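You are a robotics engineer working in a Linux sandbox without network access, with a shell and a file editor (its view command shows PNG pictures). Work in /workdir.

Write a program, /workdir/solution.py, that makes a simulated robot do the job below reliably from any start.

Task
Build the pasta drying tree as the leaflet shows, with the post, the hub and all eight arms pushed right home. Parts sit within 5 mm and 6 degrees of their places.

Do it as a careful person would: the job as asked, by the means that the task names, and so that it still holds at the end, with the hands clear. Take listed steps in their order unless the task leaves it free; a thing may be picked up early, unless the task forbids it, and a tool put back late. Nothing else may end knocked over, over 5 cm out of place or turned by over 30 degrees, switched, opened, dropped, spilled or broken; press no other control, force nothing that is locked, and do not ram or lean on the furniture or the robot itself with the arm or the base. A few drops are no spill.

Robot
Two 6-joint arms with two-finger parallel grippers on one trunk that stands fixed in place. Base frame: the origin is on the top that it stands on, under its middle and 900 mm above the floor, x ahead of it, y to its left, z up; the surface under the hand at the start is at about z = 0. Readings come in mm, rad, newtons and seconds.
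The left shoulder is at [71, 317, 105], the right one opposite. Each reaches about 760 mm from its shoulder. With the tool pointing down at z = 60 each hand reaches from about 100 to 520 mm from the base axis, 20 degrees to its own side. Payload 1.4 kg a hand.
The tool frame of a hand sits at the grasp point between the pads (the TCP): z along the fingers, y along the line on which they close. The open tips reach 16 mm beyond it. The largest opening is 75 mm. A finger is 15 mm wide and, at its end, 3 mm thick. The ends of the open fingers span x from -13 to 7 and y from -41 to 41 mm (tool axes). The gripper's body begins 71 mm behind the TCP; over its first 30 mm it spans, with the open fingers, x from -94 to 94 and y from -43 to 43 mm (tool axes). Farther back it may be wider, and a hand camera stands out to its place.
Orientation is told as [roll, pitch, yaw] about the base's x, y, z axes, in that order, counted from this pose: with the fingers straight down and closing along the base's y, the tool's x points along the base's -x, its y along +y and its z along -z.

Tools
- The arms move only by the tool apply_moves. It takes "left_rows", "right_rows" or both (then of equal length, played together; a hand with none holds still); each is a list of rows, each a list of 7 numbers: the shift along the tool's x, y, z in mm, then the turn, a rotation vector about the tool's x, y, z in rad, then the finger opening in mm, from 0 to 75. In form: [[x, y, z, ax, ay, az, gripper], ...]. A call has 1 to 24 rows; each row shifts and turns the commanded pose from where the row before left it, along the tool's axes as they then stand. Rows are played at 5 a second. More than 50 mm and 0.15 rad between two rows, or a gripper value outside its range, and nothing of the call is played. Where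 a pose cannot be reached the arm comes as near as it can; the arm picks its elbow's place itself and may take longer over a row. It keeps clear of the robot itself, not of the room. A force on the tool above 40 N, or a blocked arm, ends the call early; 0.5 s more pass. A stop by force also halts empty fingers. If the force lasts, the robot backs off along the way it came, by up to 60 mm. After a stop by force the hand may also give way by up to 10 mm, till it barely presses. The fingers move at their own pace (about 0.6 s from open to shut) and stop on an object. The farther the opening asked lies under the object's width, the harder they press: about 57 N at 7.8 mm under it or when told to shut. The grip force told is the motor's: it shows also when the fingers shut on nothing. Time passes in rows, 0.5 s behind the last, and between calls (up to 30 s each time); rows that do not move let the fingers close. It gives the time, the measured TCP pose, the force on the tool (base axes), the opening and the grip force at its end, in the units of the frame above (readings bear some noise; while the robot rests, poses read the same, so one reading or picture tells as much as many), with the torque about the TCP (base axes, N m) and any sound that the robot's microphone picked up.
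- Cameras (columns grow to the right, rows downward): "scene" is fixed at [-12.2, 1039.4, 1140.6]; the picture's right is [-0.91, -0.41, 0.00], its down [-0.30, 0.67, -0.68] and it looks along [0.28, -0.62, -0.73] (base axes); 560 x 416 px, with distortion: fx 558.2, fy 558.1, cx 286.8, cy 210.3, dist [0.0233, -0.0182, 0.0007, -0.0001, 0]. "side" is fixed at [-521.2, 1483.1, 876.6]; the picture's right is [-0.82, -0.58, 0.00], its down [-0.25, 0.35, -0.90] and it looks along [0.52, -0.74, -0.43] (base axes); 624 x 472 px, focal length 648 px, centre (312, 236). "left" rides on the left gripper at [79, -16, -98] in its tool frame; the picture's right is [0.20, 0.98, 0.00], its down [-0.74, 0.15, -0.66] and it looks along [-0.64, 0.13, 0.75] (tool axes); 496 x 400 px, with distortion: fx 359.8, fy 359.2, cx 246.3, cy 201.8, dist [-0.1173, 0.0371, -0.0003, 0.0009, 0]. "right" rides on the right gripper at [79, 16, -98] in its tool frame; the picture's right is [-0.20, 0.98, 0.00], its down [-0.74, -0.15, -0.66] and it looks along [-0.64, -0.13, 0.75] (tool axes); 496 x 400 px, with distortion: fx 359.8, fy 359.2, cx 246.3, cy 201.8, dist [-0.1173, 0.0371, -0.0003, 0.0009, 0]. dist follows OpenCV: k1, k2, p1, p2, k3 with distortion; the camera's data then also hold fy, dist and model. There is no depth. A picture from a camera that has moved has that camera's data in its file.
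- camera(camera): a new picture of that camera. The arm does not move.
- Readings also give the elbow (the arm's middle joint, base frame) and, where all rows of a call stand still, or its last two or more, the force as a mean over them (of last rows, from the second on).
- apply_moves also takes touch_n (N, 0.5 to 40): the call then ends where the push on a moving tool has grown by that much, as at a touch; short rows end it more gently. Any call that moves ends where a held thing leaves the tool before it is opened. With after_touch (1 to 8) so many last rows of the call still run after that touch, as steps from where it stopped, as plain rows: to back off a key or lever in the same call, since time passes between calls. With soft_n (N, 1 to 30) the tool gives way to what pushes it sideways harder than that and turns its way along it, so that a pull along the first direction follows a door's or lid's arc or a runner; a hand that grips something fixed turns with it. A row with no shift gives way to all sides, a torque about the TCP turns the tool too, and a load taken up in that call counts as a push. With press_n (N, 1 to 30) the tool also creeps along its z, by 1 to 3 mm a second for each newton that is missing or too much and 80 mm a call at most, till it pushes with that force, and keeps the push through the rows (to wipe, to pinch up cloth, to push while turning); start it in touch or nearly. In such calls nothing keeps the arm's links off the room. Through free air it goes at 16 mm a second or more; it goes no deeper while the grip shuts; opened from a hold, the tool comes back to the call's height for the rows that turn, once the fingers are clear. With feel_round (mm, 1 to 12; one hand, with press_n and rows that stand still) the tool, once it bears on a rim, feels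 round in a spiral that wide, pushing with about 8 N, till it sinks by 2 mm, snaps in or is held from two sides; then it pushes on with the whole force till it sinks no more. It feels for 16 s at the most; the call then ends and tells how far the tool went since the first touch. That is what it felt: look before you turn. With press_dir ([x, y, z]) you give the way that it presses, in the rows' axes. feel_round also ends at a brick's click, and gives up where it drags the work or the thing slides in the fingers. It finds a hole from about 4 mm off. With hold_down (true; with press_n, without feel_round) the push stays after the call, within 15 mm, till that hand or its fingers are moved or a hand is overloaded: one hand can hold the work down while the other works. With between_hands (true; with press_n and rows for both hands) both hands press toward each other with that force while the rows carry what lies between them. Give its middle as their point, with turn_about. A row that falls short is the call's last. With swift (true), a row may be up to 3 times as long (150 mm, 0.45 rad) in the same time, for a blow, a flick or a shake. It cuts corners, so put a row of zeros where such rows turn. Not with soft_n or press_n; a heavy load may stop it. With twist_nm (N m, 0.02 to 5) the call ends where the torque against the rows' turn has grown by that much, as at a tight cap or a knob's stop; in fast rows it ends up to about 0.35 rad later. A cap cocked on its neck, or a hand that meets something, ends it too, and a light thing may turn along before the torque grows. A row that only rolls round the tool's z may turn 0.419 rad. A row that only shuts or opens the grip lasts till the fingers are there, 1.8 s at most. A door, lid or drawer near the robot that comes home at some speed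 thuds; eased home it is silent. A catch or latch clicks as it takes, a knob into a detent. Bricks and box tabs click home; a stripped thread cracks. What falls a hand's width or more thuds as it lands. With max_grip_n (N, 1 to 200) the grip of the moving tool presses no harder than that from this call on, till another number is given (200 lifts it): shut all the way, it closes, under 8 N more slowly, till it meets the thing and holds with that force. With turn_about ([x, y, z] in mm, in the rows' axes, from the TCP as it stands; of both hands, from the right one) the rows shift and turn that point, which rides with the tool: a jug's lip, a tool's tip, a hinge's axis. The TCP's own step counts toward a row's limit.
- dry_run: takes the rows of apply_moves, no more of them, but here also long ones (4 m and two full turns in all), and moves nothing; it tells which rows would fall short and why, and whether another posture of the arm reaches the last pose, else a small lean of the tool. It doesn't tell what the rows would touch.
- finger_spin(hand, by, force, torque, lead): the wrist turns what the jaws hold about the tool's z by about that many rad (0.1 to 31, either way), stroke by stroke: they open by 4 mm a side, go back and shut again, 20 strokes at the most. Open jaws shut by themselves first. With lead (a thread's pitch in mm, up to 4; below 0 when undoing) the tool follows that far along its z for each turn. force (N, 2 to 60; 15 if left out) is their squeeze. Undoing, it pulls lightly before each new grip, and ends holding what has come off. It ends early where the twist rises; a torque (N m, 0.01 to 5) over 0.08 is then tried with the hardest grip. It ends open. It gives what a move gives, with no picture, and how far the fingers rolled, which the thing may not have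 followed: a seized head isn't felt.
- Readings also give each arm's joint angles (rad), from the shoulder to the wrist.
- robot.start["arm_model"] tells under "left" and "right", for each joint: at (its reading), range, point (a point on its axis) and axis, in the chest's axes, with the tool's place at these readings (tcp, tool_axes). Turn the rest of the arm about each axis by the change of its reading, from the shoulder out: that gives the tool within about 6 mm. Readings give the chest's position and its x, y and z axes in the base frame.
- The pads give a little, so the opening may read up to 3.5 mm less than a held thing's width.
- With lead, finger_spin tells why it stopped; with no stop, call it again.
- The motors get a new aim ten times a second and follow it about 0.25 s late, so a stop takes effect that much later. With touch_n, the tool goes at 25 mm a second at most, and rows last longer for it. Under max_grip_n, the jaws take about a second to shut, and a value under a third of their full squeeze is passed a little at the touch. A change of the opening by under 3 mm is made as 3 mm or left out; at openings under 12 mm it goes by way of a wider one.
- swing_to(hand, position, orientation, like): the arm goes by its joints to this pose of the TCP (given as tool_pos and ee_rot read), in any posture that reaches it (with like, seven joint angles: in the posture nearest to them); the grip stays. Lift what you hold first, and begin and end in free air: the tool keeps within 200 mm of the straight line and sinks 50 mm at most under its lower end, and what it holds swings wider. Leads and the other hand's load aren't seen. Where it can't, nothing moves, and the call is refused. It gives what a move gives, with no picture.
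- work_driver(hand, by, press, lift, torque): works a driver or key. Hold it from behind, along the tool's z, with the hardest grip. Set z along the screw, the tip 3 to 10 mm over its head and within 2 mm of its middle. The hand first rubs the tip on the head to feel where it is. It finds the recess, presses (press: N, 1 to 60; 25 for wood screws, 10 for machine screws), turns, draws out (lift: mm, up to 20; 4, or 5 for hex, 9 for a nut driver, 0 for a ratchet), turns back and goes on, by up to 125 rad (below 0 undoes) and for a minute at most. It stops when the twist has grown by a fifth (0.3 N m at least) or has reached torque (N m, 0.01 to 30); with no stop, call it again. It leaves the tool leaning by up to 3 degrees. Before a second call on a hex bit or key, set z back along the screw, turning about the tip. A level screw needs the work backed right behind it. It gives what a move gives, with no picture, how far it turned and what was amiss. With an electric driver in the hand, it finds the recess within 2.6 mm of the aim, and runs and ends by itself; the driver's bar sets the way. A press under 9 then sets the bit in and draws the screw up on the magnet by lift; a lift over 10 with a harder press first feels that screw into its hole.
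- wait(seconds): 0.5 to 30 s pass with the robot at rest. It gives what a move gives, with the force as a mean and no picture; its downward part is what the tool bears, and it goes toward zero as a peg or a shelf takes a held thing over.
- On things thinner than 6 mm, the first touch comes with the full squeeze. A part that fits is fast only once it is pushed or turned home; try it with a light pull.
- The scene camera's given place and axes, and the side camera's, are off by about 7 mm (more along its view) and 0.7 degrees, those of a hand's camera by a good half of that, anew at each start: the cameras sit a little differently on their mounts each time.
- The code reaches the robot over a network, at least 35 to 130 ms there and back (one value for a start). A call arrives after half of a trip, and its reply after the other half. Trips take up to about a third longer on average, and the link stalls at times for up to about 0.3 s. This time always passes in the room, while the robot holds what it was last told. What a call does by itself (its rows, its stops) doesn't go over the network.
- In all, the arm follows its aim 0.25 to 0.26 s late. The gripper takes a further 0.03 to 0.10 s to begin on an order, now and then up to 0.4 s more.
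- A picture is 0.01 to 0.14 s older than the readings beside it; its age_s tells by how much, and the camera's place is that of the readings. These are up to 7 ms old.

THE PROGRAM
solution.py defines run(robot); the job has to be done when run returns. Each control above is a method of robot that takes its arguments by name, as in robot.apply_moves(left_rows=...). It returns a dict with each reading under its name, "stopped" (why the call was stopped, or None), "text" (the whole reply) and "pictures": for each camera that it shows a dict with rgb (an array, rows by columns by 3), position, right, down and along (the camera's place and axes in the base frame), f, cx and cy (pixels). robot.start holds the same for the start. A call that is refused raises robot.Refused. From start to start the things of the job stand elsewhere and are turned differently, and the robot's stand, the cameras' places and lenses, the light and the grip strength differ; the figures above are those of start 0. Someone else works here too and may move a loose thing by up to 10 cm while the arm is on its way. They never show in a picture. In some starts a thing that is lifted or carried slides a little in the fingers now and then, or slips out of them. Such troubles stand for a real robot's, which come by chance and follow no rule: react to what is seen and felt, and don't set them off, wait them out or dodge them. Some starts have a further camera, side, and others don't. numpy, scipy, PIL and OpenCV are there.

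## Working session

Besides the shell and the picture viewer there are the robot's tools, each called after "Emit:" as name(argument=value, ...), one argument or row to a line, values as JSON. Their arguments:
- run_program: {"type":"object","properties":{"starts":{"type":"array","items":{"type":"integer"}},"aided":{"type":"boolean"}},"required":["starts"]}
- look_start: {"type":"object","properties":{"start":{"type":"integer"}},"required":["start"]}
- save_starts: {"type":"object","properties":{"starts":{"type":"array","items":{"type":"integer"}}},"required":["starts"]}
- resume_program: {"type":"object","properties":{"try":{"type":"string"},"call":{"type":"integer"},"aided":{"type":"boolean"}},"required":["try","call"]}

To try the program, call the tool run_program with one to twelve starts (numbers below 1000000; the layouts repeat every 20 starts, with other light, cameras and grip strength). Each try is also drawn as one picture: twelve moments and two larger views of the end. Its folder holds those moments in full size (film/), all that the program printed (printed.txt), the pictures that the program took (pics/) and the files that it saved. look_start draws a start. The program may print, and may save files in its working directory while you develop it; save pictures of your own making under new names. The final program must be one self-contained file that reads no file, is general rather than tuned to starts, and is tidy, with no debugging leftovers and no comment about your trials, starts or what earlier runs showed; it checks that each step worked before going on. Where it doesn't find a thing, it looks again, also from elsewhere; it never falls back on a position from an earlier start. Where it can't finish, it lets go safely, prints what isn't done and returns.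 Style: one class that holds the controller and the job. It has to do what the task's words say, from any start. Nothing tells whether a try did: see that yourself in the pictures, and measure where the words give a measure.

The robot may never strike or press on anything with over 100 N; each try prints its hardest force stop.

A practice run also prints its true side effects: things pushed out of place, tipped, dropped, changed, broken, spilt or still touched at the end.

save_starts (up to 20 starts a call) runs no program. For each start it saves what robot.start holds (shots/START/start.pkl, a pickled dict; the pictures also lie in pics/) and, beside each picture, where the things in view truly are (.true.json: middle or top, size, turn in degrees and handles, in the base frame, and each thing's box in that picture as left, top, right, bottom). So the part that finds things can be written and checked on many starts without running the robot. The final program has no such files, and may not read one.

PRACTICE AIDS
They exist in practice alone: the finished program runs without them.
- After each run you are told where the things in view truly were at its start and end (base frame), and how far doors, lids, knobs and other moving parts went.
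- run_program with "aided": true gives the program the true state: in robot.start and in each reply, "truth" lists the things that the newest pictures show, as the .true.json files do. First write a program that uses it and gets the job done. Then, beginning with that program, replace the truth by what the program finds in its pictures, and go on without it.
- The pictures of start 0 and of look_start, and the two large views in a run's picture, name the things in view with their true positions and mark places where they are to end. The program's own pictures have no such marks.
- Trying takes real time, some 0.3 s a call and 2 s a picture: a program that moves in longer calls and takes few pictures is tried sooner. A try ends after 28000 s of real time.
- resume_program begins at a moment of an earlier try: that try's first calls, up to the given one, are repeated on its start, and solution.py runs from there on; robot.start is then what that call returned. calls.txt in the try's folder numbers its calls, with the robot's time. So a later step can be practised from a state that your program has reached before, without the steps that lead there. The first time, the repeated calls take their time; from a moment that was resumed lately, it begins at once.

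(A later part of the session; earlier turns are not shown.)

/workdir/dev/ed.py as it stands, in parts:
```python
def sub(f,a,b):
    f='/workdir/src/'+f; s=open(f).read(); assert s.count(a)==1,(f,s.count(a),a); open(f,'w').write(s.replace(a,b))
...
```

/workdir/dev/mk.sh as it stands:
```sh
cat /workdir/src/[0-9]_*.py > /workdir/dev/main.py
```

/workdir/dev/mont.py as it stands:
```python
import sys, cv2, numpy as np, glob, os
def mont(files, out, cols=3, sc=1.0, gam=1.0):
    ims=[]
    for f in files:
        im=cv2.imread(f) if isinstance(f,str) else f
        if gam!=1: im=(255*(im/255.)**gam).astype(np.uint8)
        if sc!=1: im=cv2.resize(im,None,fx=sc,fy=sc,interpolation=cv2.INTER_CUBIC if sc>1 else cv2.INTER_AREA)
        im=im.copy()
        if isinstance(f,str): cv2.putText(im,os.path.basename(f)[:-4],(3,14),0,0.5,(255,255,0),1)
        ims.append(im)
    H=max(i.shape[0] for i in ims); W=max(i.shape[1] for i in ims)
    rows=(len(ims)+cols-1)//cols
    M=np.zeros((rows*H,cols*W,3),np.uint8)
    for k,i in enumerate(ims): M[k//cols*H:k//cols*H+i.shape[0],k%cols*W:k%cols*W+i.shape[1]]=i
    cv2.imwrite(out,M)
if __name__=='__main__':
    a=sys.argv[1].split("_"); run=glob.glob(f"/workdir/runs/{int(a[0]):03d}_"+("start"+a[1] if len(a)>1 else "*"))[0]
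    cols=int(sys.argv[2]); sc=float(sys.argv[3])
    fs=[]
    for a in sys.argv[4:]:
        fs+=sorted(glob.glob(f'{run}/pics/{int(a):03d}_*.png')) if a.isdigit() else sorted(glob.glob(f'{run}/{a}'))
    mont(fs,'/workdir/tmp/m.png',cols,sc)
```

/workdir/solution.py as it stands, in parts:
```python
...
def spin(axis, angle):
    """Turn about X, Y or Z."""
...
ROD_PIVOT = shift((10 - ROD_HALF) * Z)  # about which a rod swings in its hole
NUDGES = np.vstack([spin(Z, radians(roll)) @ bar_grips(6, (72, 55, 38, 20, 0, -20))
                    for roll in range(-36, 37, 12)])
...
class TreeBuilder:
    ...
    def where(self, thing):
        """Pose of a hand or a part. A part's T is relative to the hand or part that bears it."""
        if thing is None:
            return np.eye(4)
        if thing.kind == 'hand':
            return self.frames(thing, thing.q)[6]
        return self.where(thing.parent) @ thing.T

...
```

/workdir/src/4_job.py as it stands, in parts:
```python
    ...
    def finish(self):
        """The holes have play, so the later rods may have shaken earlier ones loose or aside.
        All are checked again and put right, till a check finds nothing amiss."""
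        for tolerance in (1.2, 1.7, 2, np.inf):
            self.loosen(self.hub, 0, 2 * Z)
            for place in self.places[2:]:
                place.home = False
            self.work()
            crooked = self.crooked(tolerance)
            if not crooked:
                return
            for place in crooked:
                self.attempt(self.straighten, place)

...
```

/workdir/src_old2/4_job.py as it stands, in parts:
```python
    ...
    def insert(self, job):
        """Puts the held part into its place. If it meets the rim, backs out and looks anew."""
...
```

View /workdir/tmp/m.png

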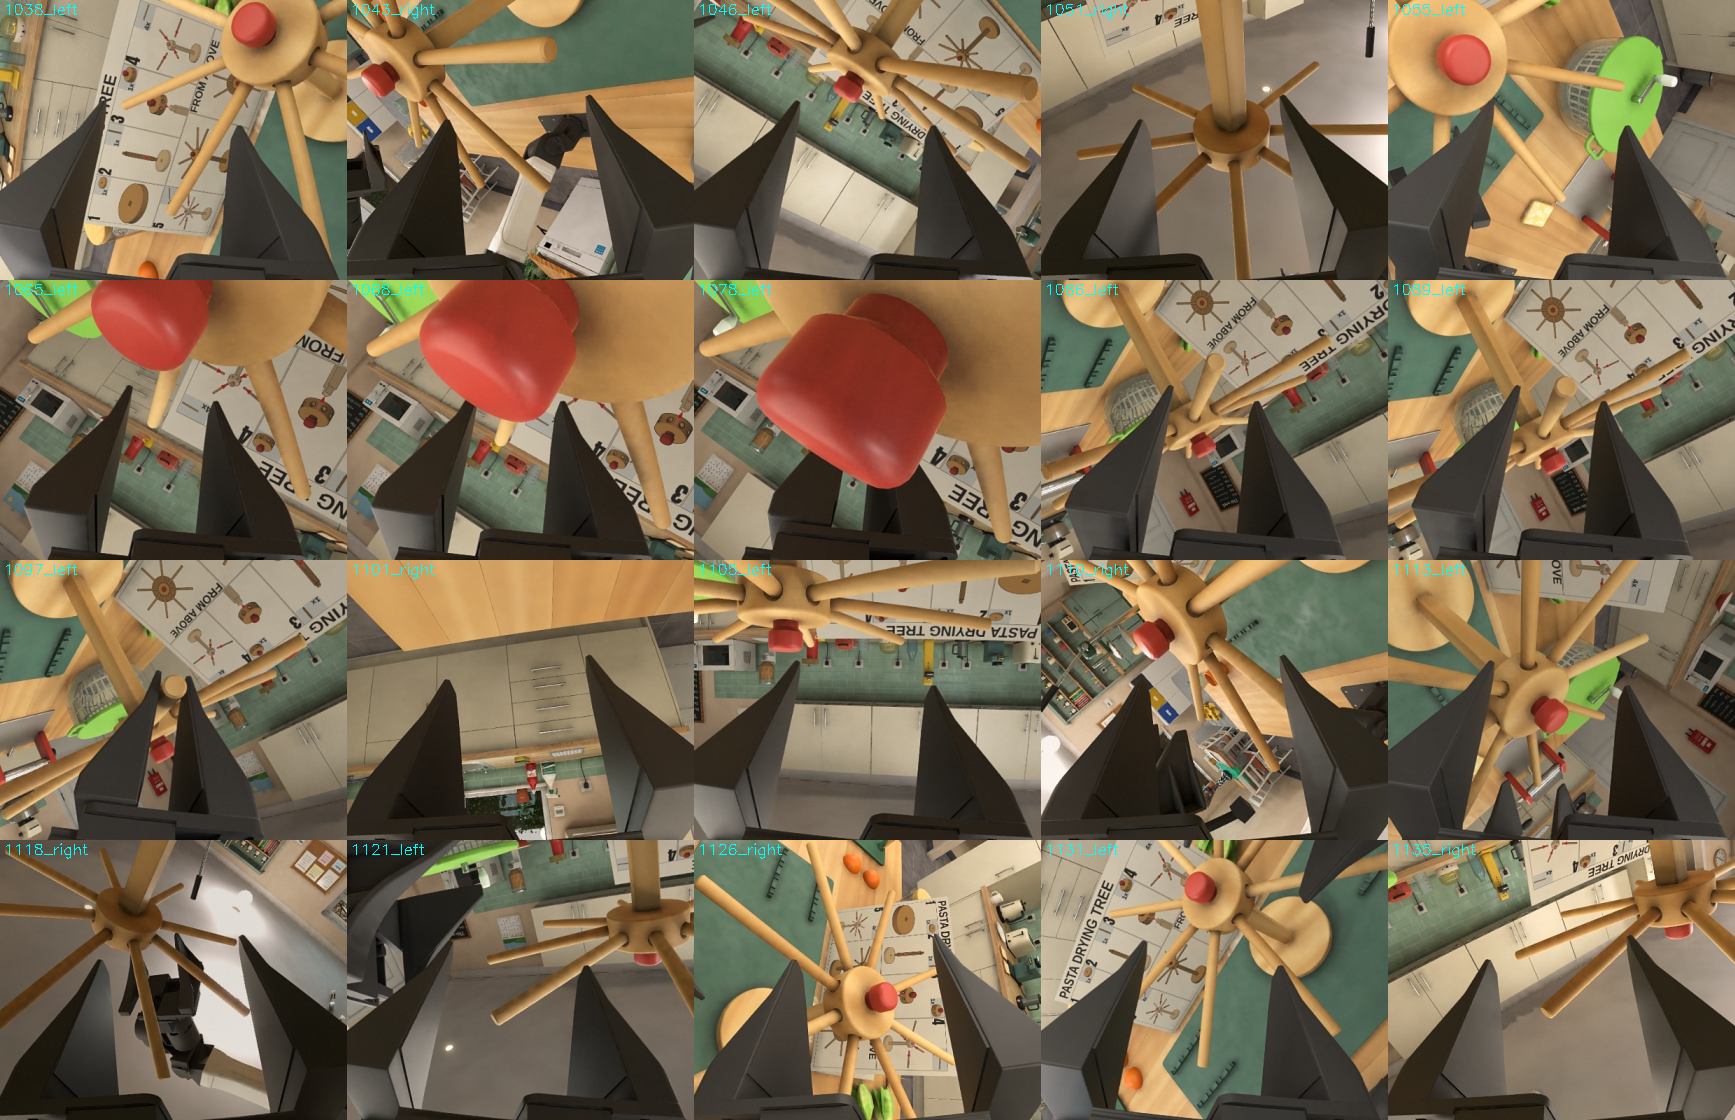

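```bash
cd /workdir; grep -n "tell(" src/4_job.py | sed -n 1,40p | cut -c1-200; cat > tmp/nud.py <<'E'
import glob,re,numpy as np
for d in sorted(glob.glob('/workdir/runs/04[457]_*')):
    L=open(d+'/out.txt').read().splitlines()
    for i,l in enumerate(L):
        if l.startswith('straighten'):
            k=int(l.split()[1])-2
            j=i+1; blk=[]
            while j<len(L) and not L[j].startswith(('straighten','== mark')): blk.append(L[j]); j+=1
            nud=[x.split()[1] for x in blk if x.startswith('   nudge ')]
            tr=[x.split()[1:9][k] for x in blk if x.strip().startswith('TRUE ') and 'hub' in x]
            nx=next((m for m in range(j,len(L)) if L[m].startswith('   aside')),None)
            est=tru=None
            if nx:
                est=re.findall(r'-?\d+\.\d*',L[nx])[k]; tru=L[nx+1].split()[1:9][k] if 'TRUE' in L[nx+1] else None
            print(d[-12:],l[11:60].ljust(50),'est',nud,'true',tr,'-> check',est,tru)
E
python tmp/nud.py
```

```text
170:        self.tell('job', part.kind, self.parts.index(part), self.where(part)[:3, 3], 'place', self.places.index(place), self.arms[side].name, grips[grip][:3, 3], grips[grip][:3, 2], 'direct' if pa
186:        self.tell('job again', part.kind, self.places.index(place), self.arms[side].name, rooms.max())
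190:    def tell(self, *words):
271:        self.tell('set down', spot[:3, 3])
311:        self.tell('   seat room', room.max())
350:                self.tell('   socket', lead)
371:            self.tell('   sight', used[-1], good, round(spread, 2), self.miss(part, job.place))
405:        self.tell('   ready', self.miss(part, job.place))
442:        self.tell('   lag', lag, self.miss(job.part, job.place), job.part in seen, job.place.base in seen)
550:            self.tell('   inspect', self.places.index(place), k, round(out, 1), round(spread(place), 2), place.part.absent)
570:        self.tell('   aside', np.array([self.aside(place) for place in self.places[2:] if place.home]))
581:        self.tell('straighten', [place.part for place in self.places].index(rod), self.arms[side].name, rooms[side, best].round(1), NUDGES[best, 2, 3], tools[best, :3, 2], tools[best, 2, 1].round(
592:            self.tell('   nudge', round(aside, 2), arm.width, self.reply[arm.name + '_finger_force'])
604:            self.tell('   nudged', k, (self.where(arm) - tool)[:3, 3] @ pivot[:3, :3], round(self.aside(place), 2))
664:                self.tell('trouble', trouble)
044_start101 2 left 10.2 -20.0 [ 0.58 -0.15 -0.8 ] -0.21        est ['-2.26', '-1.42', '-0.04'] true ['-1.4', '-0.4', '+1.6'] -> check 0.27 +1.6
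044_start101 3 left 13.3 72.0 [ 0.64  0.19 -0.74] -0.41         est ['-3.95', '0.39'] true ['-2.7', '+1.5'] -> check -0.95 +0.1
044_start101 4 left 13.5 72.0 [ 0.59  0.06 -0.81] 0.58          est ['1.84', '-0.0'] true ['+2.6', '+1.6'] -> check 0.87 +1.6
044_start101 5 left 13.0 38.0 [ 0.72 -0.3  -0.62] 0.41          est ['-3.44', '0.85', '-1.32'] true ['-2.8', '+1.5', '-1.4', '+1.5'] -> check 0.22 +0.7
044_start101 6 right 13.3 72.0 [ 0.42  0.52 -0.74] 0.59         est [] true ['-1.4'] -> check -1.36 -1.4
044_start101 9 left 11.0 -20.0 [ 0.53 -0.29 -0.8 ] 0.21         est ['2.39', '1.12', '-1.85'] true ['+2.9', '+1.5', '-2.1', '+0.1'] -> check -0.11 +0.1
044_start101 7 right 13.1 72.0 [ 0.42  0.48 -0.77] 0.01         est ['-3.68', '-0.57'] true ['-4.2', '-0.6'] -> check -0.86 -0.6
044_start106 3 left 13.3 72.0 [ 0.66  0.07 -0.75] -0.4          est ['-2.8', '0.01'] true ['-2.8', '-0.6'] -> check -1.39 -1.0
044_start106 4 left 13.5 72.0 [ 0.59 -0.03 -0.81] -0.58         est ['1.77', '-0.33'] true ['+0.8', '+0.7'] -> check 0.84 +0.7
044_start106 5 left 13.0 55.0 [ 0.65 -0.43 -0.62] 0.41          est ['-2.45', '0.17'] true ['-2.4', '+1.2'] -> check -0.51 -0.2
044_start106 6 left 13.0 55.0 [ 0.7  -0.27 -0.66] -0.21         est ['3.06', '-1.26', '1.63'] true ['+2.8', '-1.3', '+1.6', '-0.3'] -> check -1.06 -0.3
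044_start106 7 right 13.1 72.0 [ 0.49  0.41 -0.77] 0.01         est ['-3.9', '-0.17'] true ['-3.8', '-0.2'] -> check 0.37 -0.2
044_start108 2 left 9.9 -20.0 [ 0.51 -0.43 -0.75] -0.41         est ['-1.48', '0.0'] true ['-1.1', '+0.8'] -> check -0.24 +0.8
044_start108 3 left 11.1 72.0 [ 0.66  0.05 -0.75] -0.41         est ['-1.38', '-0.24'] true ['-1.4', '-0.6'] -> check -1.73 -0.6
044_start108 5 left 13.2 72.0 [ 0.71 -0.14 -0.69] 0.59          est ['-3.42', '0.11'] true ['-2.8', '+0.8'] -> check -1.2 -0.6
044_start108 6 left 13.0 55.0 [ 0.69 -0.27 -0.66] -0.21         est ['2.81', '-0.0'] true ['+4.0', '+0.8'] -> check 1.16 +2.0
044_start108 7 right 13.0 72.0 [ 0.58  0.45 -0.68] 0.0          est ['-2.92', '0.0'] true ['-2.0', '+0.8'] -> check -0.14 +0.8
044_start111 2 left 7.3 72.0 [ 0.56 -0.58 -0.59] -0.59          est ['1.4', '-0.88', '0.11'] true ['+0.8', '+1.6', '+1.6'] -> check 0.68 +0.8
044_start111 3 left 13.3 72.0 [ 0.67  0.06 -0.74] -0.41         est ['-1.65', '0.44'] true ['-1.0', '+1.2'] -> check -0.05 +0.0
044_start111 5 left 13.2 55.0 [ 0.7  -0.14 -0.7 ] 0.58          est ['-3.59', '0.41'] true ['-3.0', '+1.2'] -> check -0.56 -0.6
044_start111 7 right 13.1 72.0 [ 0.42  0.5  -0.76] 0.21         est ['-1.48', '0.4'] true ['-1.0', '+1.2'] -> check 0. -0.6
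044_start111 9 left 13.4 20.0 [ 0.7  -0.03 -0.72] 0.58          est ['-1.98', '-0.98', '0.77'] true ['-1.0', '+0.4', '+0.0'] -> check 0.46 +0.0
045_start103 3 left 13.4 72.0 [ 0.68 -0.17 -0.71] -0.59         est ['-1.8', '0.06'] true ['-1.6', '-0.2'] -> check -0.85 -1.0
045_start103 4 left 13.5 72.0 [ 0.59 -0.04 -0.81] -0.58         est ['2.23', '-0.03'] true ['+2.6', '+0.7'] -> check 0.79 +0.7
045_start103 5 left 13.3 72.0 [ 0.67 -0.03 -0.74] 0.59          est ['-2.89', '-0.42'] true ['-3.2', '+0.4'] -> check -0.84 -1.0
045_start103 8 right 13.0 72.0 [ 0.21  0.72 -0.67] -0.2         est ['-3.25', '0.16'] true ['-2.3', '+0.7'] -> check -0.15 +0.7
045_start103 7 right 12.5 72.0 [ 0.45  0.48 -0.75] 0.2          est ['2.31', '0.18'] true ['+2.6', '+1.2'] -> check 1.38 +1.8
045_start110 2 left 12.1 -20.0 [ 0.53 -0.28 -0.8 ] -0.21        est ['-2.88', '-0.0'] true ['-1.8', '-0.6'] -> check -1.62 -0.8
045_start110 4 left 13.5 72.0 [ 0.59 -0.03 -0.81] -0.59         est ['-1.93', '0.17'] true ['-1.6', '+1.3'] -> check -0.43 +0.4
045_start110 5 left 13.3 72.0 [ 0.66 -0.1  -0.74] 0.58          est ['1.81', '0.58'] true ['+2.2', '+0.8'] -> check 1.25 +1.7
045_start110 6 left 12.6 55.0 [ 0.69 -0.31 -0.66] -0.21         est ['3.19', '0.27'] true ['+3.3', '+1.2'] -> check 1.42 +1.2
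045_start110 7 right 13.1 72.0 [ 0.44  0.49 -0.75] 0.21         est ['-2.9', '0.46'] true ['-2.8', '+0.8'] -> check 0.55 +0.8
045_start110 3 left 13.3 72.0 [ 0.67  0.04 -0.74] -0.41         est ['-1.87', '0.22'] true ['-1.4', '+0.8'] -> check 0.06 +0.8
045_start115 3 left 13.2 72.0 [ 0.66  0.07 -0.74] -0.41         est ['-1.51', '0.12'] true ['-1.0', '-1.0'] -> check -0.87 -1.0
045_start115 4 left 13.5 72.0 [ 0.59 -0.03 -0.81] -0.58         est ['3.45', '0.04'] true ['+3.6', '+0.7'] -> check 1.03 +0.7
045_start115 7 right 13.1 72.0 [ 0.4   0.52 -0.75] 0.21         est ['-2.88', '-0.0'] true ['-2.4', '+1.2'] -> check 0.94 +1.2
045_start116 2 left 13.3 -20.0 [ 0.51 -0.32 -0.8 ] -0.2         est ['3.18', '-0.0'] true ['+2.8', '+1.9'] -> check 2.13 +2.8
045_start116 3 left 13.3 72.0 [ 0.67  0.03 -0.74] -0.41         est ['-2.0', '0.23'] true ['-1.4', '-0.0'] -> check -0.88 -0.5
045_start116 4 left 13.4 72.0 [ 0.46  0.22 -0.86] 0.4           est ['3.2', '-0.14'] true ['+2.8', '-0.1'] -> check 0.44 +0.9
045_start116 5 left 13.3 72.0 [ 0.63  0.05 -0.78] 0.59          est ['-2.02', '-0.58'] true ['-1.9', '-0.5'] -> check -0.62 -0.5
045_start116 6 left 13.0 38.0 [ 0.72 -0.14 -0.68] 0.0           est ['-1.8', '-0.0'] true ['-2.3', '-0.1'] -> check -0.17 -0.1
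045_start116 8 right 13.0 72.0 [ 0.18  0.72 -0.67] -0.0         est ['1.81', '0.01'] true ['+0.9', '-0.3'] -> check -0.97 -0.3
045_start116 2 left 13.3 -20.0 [ 0.51 -0.31 -0.8 ] -0.2         est ['2.1', '0.0'] true ['+2.8', '+1.9'] -> check 1.18 +1.9
045_start117 3 left 13.3 72.0 [ 0.66  0.07 -0.74] -0.41         est ['-3.01', '-0.54'] true ['-3.8', '-1.5'] -> check -1.62 -2.4
045_start117 4 left 13.3 72.0 [ 0.46  0.37 -0.81] 0.4           est ['3.5', '0.17'] true ['+2.2', '-1.8'] -> check 0.38 -0.8
045_start117 6 left 13.0 55.0 [ 0.7  -0.28 -0.66] -0.21         est ['3.43', '-0.0'] true ['+2.2', '+0.8'] -> check 0.79 +0.0
045_start117 7 right 13.0 72.0 [ 0.58  0.45 -0.68] 0.0          est ['-2.71', '0.0'] true ['-2.2', '-1.8'] -> check -0.51 -1.8
045_start117 5 left 13.3 72.0 [ 0.67 -0.03 -0.75] 0.59          est ['-1.81', '-0.03'] true ['-3.8', '+0.2'] -> check 0.21 +0.2
045_start118 2 left 10.4 -20.0 [ 0.52 -0.42 -0.75] -0.4         est ['-1.5', '0.0'] true ['-2.3', '-1.3'] -> check -1.13 -1.3
045_start118 3 left 13.3 72.0 [ 0.66  0.09 -0.75] -0.4          est ['-2.8', '-0.52'] true ['-3.8', '-1.6'] -> check -0.92 -1.6
045_start118 4 left 13.5 72.0 [ 0.58 -0.02 -0.81] -0.58         est ['1.79', '-0.48'] true ['+0.7', '-1.3'] -> check 0.3 -0.3
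045_start118 5 left 13.3 72.0 [ 0.67 -0.02 -0.74] 0.59          est ['-2.46', '-0.01'] true ['-3.2', '-1.0'] -> check -0.38 -1.0
045_start118 6 left 13.0 55.0 [ 0.7  -0.25 -0.67] -0.21         est ['2.45', '-0.0'] true ['+1.6', '-0.3'] -> check 0.46 +0.7
045_start118 7 right 12.0 72.0 [ 0.54  0.52 -0.66] 0.21         est ['3.58', '-0.0'] true ['+3.4', '-0.2'] -> check 0.69 +1.2
045_start118 9 left 13.4 20.0 [ 0.7  -0.02 -0.71] 0.58          est ['-1.58', '-0.6'] true ['-2.4', '-1.0'] -> check -1.33 -1.0
047_start119 3 left 13.3 72.0 [ 0.66  0.08 -0.74] -0.4          est ['-3.34', '-0.53'] true ['-3.8', '-1.0'] -> check -0.82 -2.4
047_start119 4 left 12.1 72.0 [ 0.44  0.5  -0.75] -0.4          est ['1.71', '0.23'] true ['+0.0', '-1.0'] -> check 1.15 +0.0
047_start119 7 right 13.0 72.0 [ 0.58  0.45 -0.68] 0.01         est ['-2.34', '0.0'] true ['-3.2', '-1.0'] -> check -0.51 -1.8
047_start119 8 right 13.0 72.0 [ 0.12  0.73 -0.68] 0.01         est ['1.34', '-0.0'] true ['+1.0', '+0.0'] -> check 0.41 +0.0
047_start120 2 left 6.9 72.0 [ 0.6  -0.54 -0.59] -0.59          est ['-1.62', '-1.07', '0.96'] true ['-3.3', '-1.3', '-0.3'] -> check 0.28 +0.5
047_start120 3 left 13.2 72.0 [ 0.66  0.08 -0.74] -0.41         est ['-3.14', '-0.09'] true ['-4.6', '+0.2'] -> check -1.1 -0.6
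047_start120 4 left 13.5 72.0 [ 0.59 -0.04 -0.81] 0.59          est ['3.85', '-0.01'] true ['+3.5', '-0.6'] -> check 0.66 +0.4
047_start120 5 left 10.9 72.0 [ 0.71 -0.12 -0.69] 0.59          est ['-3.04', '0.76'] true ['-2.8', '+0.8'] -> check -0.74 -0.6
047_start120 7 right 13.1 72.0 [ 0.4   0.52 -0.75] 0.21         est ['-2.9', '0.0'] true ['-2.0', '+2.2'] -> check 0.76 +1.6
047_start120 8 right 13.0 72.0 [ 0.07  0.73 -0.68] -0.0         est ['-3.49', '-0.0'] true ['-2.5', '+1.5'] -> check 0.74 +1.5
047_start121 2 left 6.6 72.0 [ 0.6  -0.54 -0.58] -0.59          est ['-1.31', '-0.07'] true ['-1.3', '-0.3'] -> check -0.73 -0.3
047_start121 5 left 11.9 55.0 [ 0.67 -0.41 -0.62] 0.41          est ['-3.11', '0.0'] true ['-3.8', '-0.2'] -> check -0.83 -0.2
047_start121 7 right 13.0 72.0 [ 0.57  0.47 -0.68] 0.0          est ['-2.83', '0.0'] true ['-3.8', '-0.2'] -> check -0.48 -1.0
047_start121 8 right 13.0 72.0 [ 0.07  0.73 -0.68] 0.0          est ['-2.28', '0.0'] true ['-3.4', '-0.3'] -> check -0.33 -0.3
047_start121 9 left 11.1 -20.0 [ 0.63 -0.21 -0.75] 0.4          est ['-3.2', '-0.89'] true ['-3.8', '-1.0'] -> check -1.51 -1.0
047_start122 2 left 7.6 -20.0 [ 0.49 -0.44 -0.75] -0.41         est ['-1.52', '-0.0'] true ['-2.4', '-1.4'] -> check -1.23 -0.6
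047_start122 3 left 10.3 72.0 [ 0.66  0.05 -0.75] -0.41         est ['-3.71', '0.09'] true ['-4.6', '-1.0'] -> check -1.13 +0.0
047_start122 4 left 13.5 72.0 [ 0.59 -0.05 -0.81] 0.58          est ['1.48', '0.21'] true ['+0.5', '+1.3'] -> check 0.35 +1.3
047_start122 5 left 13.2 72.0 [ 0.7  -0.16 -0.69] 0.59          est ['-3.22', '0.16'] true ['-2.2', '+1.4'] -> check -0.77 +0.8
047_start122 7 right 12.3 72.0 [ 0.59  0.44 -0.67] 0.0          est ['-2.92', '-0.02'] true ['-1.4', '+0.8'] -> check -0.66 +0.8
047_start122 9 left 9.5 72.0 [ 0.73 -0.21 -0.65] 0.59           est ['3.07', '0.17'] true ['+4.4', '+1.7'] -> check 0.56 +1.7
```

```bash
cd /workdir; python - <<'E'
import sys,glob,os
sys.path.insert(0,'dev')
from mont import mont
fs=sorted([f for f in glob.glob('runs/048_start228/pics/*.png')],key=lambda f:int(os.path.basename(f).split('_')[0]))
mont(fs[-68:-20],'tmp/m.png',8,0.45)
E
```

```text
(no output)
```

View /workdir/tmp/m.png

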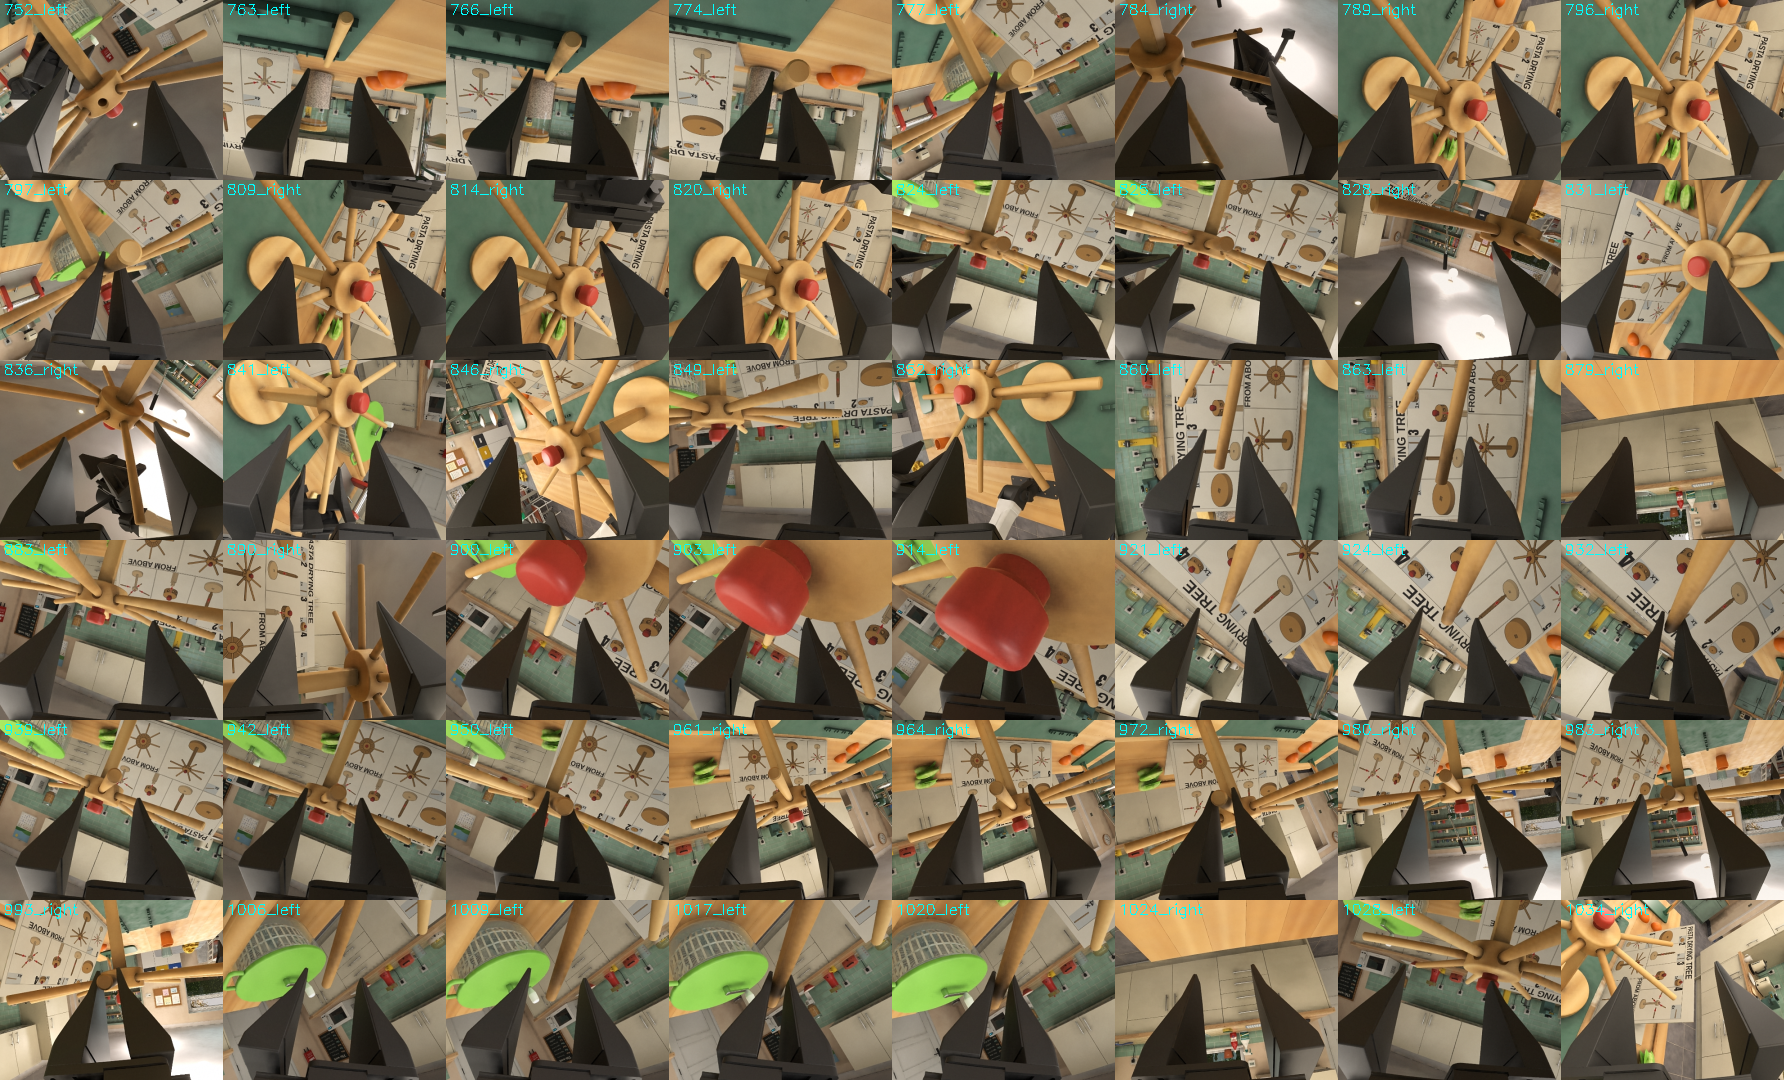

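```bash
cd /workdir; cat > tmp/nud2.py <<'E'
import glob,re,sys,numpy as np
rows=[]
for d in sorted(glob.glob('/workdir/runs/%s_*'%sys.argv[1])):
    L=open(d+'/out.txt').read().splitlines()
    for i,l in enumerate(L):
        if l.startswith('straighten'):
            k=int(l.split()[1])-2; along=float(l.split()[4])
            j=i+1; blk=[]
            while j<len(L) and not L[j].startswith(('straighten','== mark')): blk.append(L[j]); j+=1
            nud=[float(x.split()[1]) for x in blk if x.startswith('   nudge ')]
            lag=[float(re.findall(r'-?\d+\.\d*',x)[1]) for x in blk if x.startswith('   nudged')]
            nx=next((m for m in range(j,len(L)) if L[m].startswith('   aside')),None)
            if nx and len(nud)==2 and lag:
                s=np.sign(nud[0]); rows.append((along,k+2,s*nud[0],s*nud[1],s*float(re.findall(r'-?\d+\.\d*',L[nx])[k]),s*lag[0]))
r=np.array(rows)
for a in np.unique(r[:,0]):
    m=r[r[:,0]==a]; print('along',a,'n',len(m),'before %.2f  seen %.2f  left at check %.2f +- %.2f  hand lag %.2f'%(m[:,2].mean(),m[:,3].mean(),m[:,4].mean(),m[:,4].std(),m[:,5].mean()))
for a in np.unique(r[:,1]):
    m=r[r[:,1]==a]; print('place',a,'n',len(m),'before %.2f  seen %.2f  left at check %.2f +- %.2f'%(m[:,2].mean(),m[:,3].mean(),m[:,4].mean(),m[:,4].std()))
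E
python tmp/nud2.py '04[457]'; sed -n 584,606p src/4_job.py
```

```text
along -20.0 n 7 before 2.27  seen 0.13  left at check 1.29 +- 0.54  hand lag 0.37
along 20.0 n 1 before 1.58  seen 0.60  left at check 1.33 +- 0.00  hand lag -0.12
along 38.0 n 1 before 1.80  seen 0.00  left at check 0.17 +- 0.00  hand lag -0.55
along 55.0 n 7 before 3.00  seen -0.04  left at check 0.82 +- 0.33  hand lag 0.11
along 72.0 n 52 before 2.58  seen 0.01  left at check 0.54 +- 0.61  hand lag 0.04
place 2.0 n 7 before 2.00  seen 0.01  left at check 1.18 +- 0.56
place 3.0 n 13 before 2.54  seen 0.03  left at check 0.94 +- 0.49
place 4.0 n 11 before 2.43  seen -0.05  left at check 0.66 +- 0.28
place 5.0 n 11 before 2.71  seen 0.00  left at check 0.68 +- 0.38
place 6.0 n 5 before 2.74  seen 0.05  left at check 0.80 +- 0.45
place 7.0 n 13 before 2.87  seen 0.01  left at check 0.20 +- 0.66
place 8.0 n 5 before 2.43  seen -0.03  left at check -0.16 +- 0.58
place 9.0 n 3 before 2.62  seen 0.55  left at check 1.13 +- 0.41
        return self.arms[side], NUDGES[best]

    def steer(self, arm, place, grip):
        """With the fingers close round a seated rod, swings it till it is seen in line with its hole."""
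        rod = place.part
        pivot = self.where(rod) @ ROD_PIVOT
        for tries in range(3):
            aside = self.aside(place)
            self.tell('   nudge', round(aside, 2), arm.width, self.reply[arm.name + '_finger_force'])
            if abs(aside) < 0.8 + 0.2 * (tries > 0):
                return
            gap = 0.4 * np.sign(aside) * (tries == 0)
            pivot = pivot @ spin(X, (aside + gap) / norm(ROD_PIVOT[:3, 3]))
            tool = pivot @ inv(ROD_PIVOT) @ grip
            for k in range(8):
                self.servo(arm, tool)
                if abs((self.where(arm) - tool)[:3, 3] @ pivot[:3, 1]) < 0.5 + 0.1 * k:
                    break
            self.rest(place, self.miss(rod, place)[2])
            self.look(arm)
            self.tell('   nudged', k, (self.where(arm) - tool)[:3, 3] @ pivot[:3, :3], round(self.aside(place), 2))

    def straighten(self, place):
```

```bash
cd /workdir; cp -r src src_old8; cd dev; sed -n 1,30p ed.py; python - <<'E'
from ed import *
sub('4_job.py','''        """With the fingers close round a seated rod, swings it till it is seen in line with its hole."""
        rod = place.part
        pivot = self.where(rod) @ ROD_PIVOT
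''','''        """With the fingers close round a seated rod, swings it till it is seen in line with its hole.
        The first swing goes farther, by the gap to the finger that pushes and by what the rod gives."""
        rod = place.part
        pivot = self.where(rod) @ ROD_PIVOT
        middle, lever = -ROD_PIVOT[2, 3], (grip - ROD_PIVOT)[2, 3]
''')
sub('4_job.py','''            gap = 0.4 * np.sign(aside) * (tries == 0)
            pivot = pivot @ spin(X, (aside + gap) / norm(ROD_PIVOT[:3, 3]))
''','''            farther = np.sign(aside) * (tries == 0) * (1 / lever + 0.4 / middle)
            pivot = pivot @ spin(X, aside / middle + farther)
''')
sub('4_job.py','(1.2, 1.7, 2, np.inf)','(1.2, 1.5, 1.7, 2, np.inf)')
E
cd ..; diff -r src src_old8; sh dev/mk.sh; cp dev/full.py solution.py; cat solution.py; python -c "
import sys; sys.path.insert(0,'dev'); from main import *; print(sorted(set((NUDGES-ROD_PIVOT)[:,2,3].round(1))), -ROD_PIVOT[2,3])"
```

```text
def sub(f,a,b):
    f='/workdir/src/'+f; s=open(f).read(); assert s.count(a)==1,(f,s.count(a),a); open(f,'w').write(s.replace(a,b))
def cut(f,start,end,b):
    """replace from the line that holds start up to (not including) the one that holds end (None: end of file)"""
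    f='/workdir/src/'+f; s=open(f).read(); assert s.count(start)==1,(f,s.count(start),start)
    i=s.rfind('\n',0,s.index(start))+1; j=len(s) if end is None else s.rfind('\n',0,s.index(end,i+len(start)))+1
    open(f,'w').write(s[:i]+b+s[j:])
diff -r src/4_job.py src_old8/4_job.py
587,588c587
<         """With the fingers close round a seated rod, swings it till it is seen in line with its hole.
<         The first swing goes farther, by the gap to the finger that pushes and by what the rod gives."""
---
>         """With the fingers close round a seated rod, swings it till it is seen in line with its hole."""
591d589
<         middle, lever = -ROD_PIVOT[2, 3], (grip - ROD_PIVOT)[2, 3]
597,598c595,596
<             farther = np.sign(aside) * (tries == 0) * (1 / lever + 0.4 / middle)
<             pivot = pivot @ spin(X, aside / middle + farther)
---
>             gap = 0.4 * np.sign(aside) * (tries == 0)
>             pivot = pivot @ spin(X, (aside + gap) / norm(ROD_PIVOT[:3, 3]))
678c676
<         for tolerance in (1.2, 1.5, 1.7, 2, np.inf):
---
>         for tolerance in (1.2, 1.7, 2, np.inf):
import os
os.environ['OMP_NUM_THREADS']=os.environ['OPENBLAS_NUM_THREADS']='1'
import sys; sys.path.insert(0,'/workdir/dev')
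from dbg import *
@guard
def run(robot,box):
    b=Dev(robot); box.append(b); b.build()
[np.float64(55.0), np.float64(75.0), np.float64(95.0), np.float64(113.0), np.float64(130.0), np.float64(147.0)] 75.0
```

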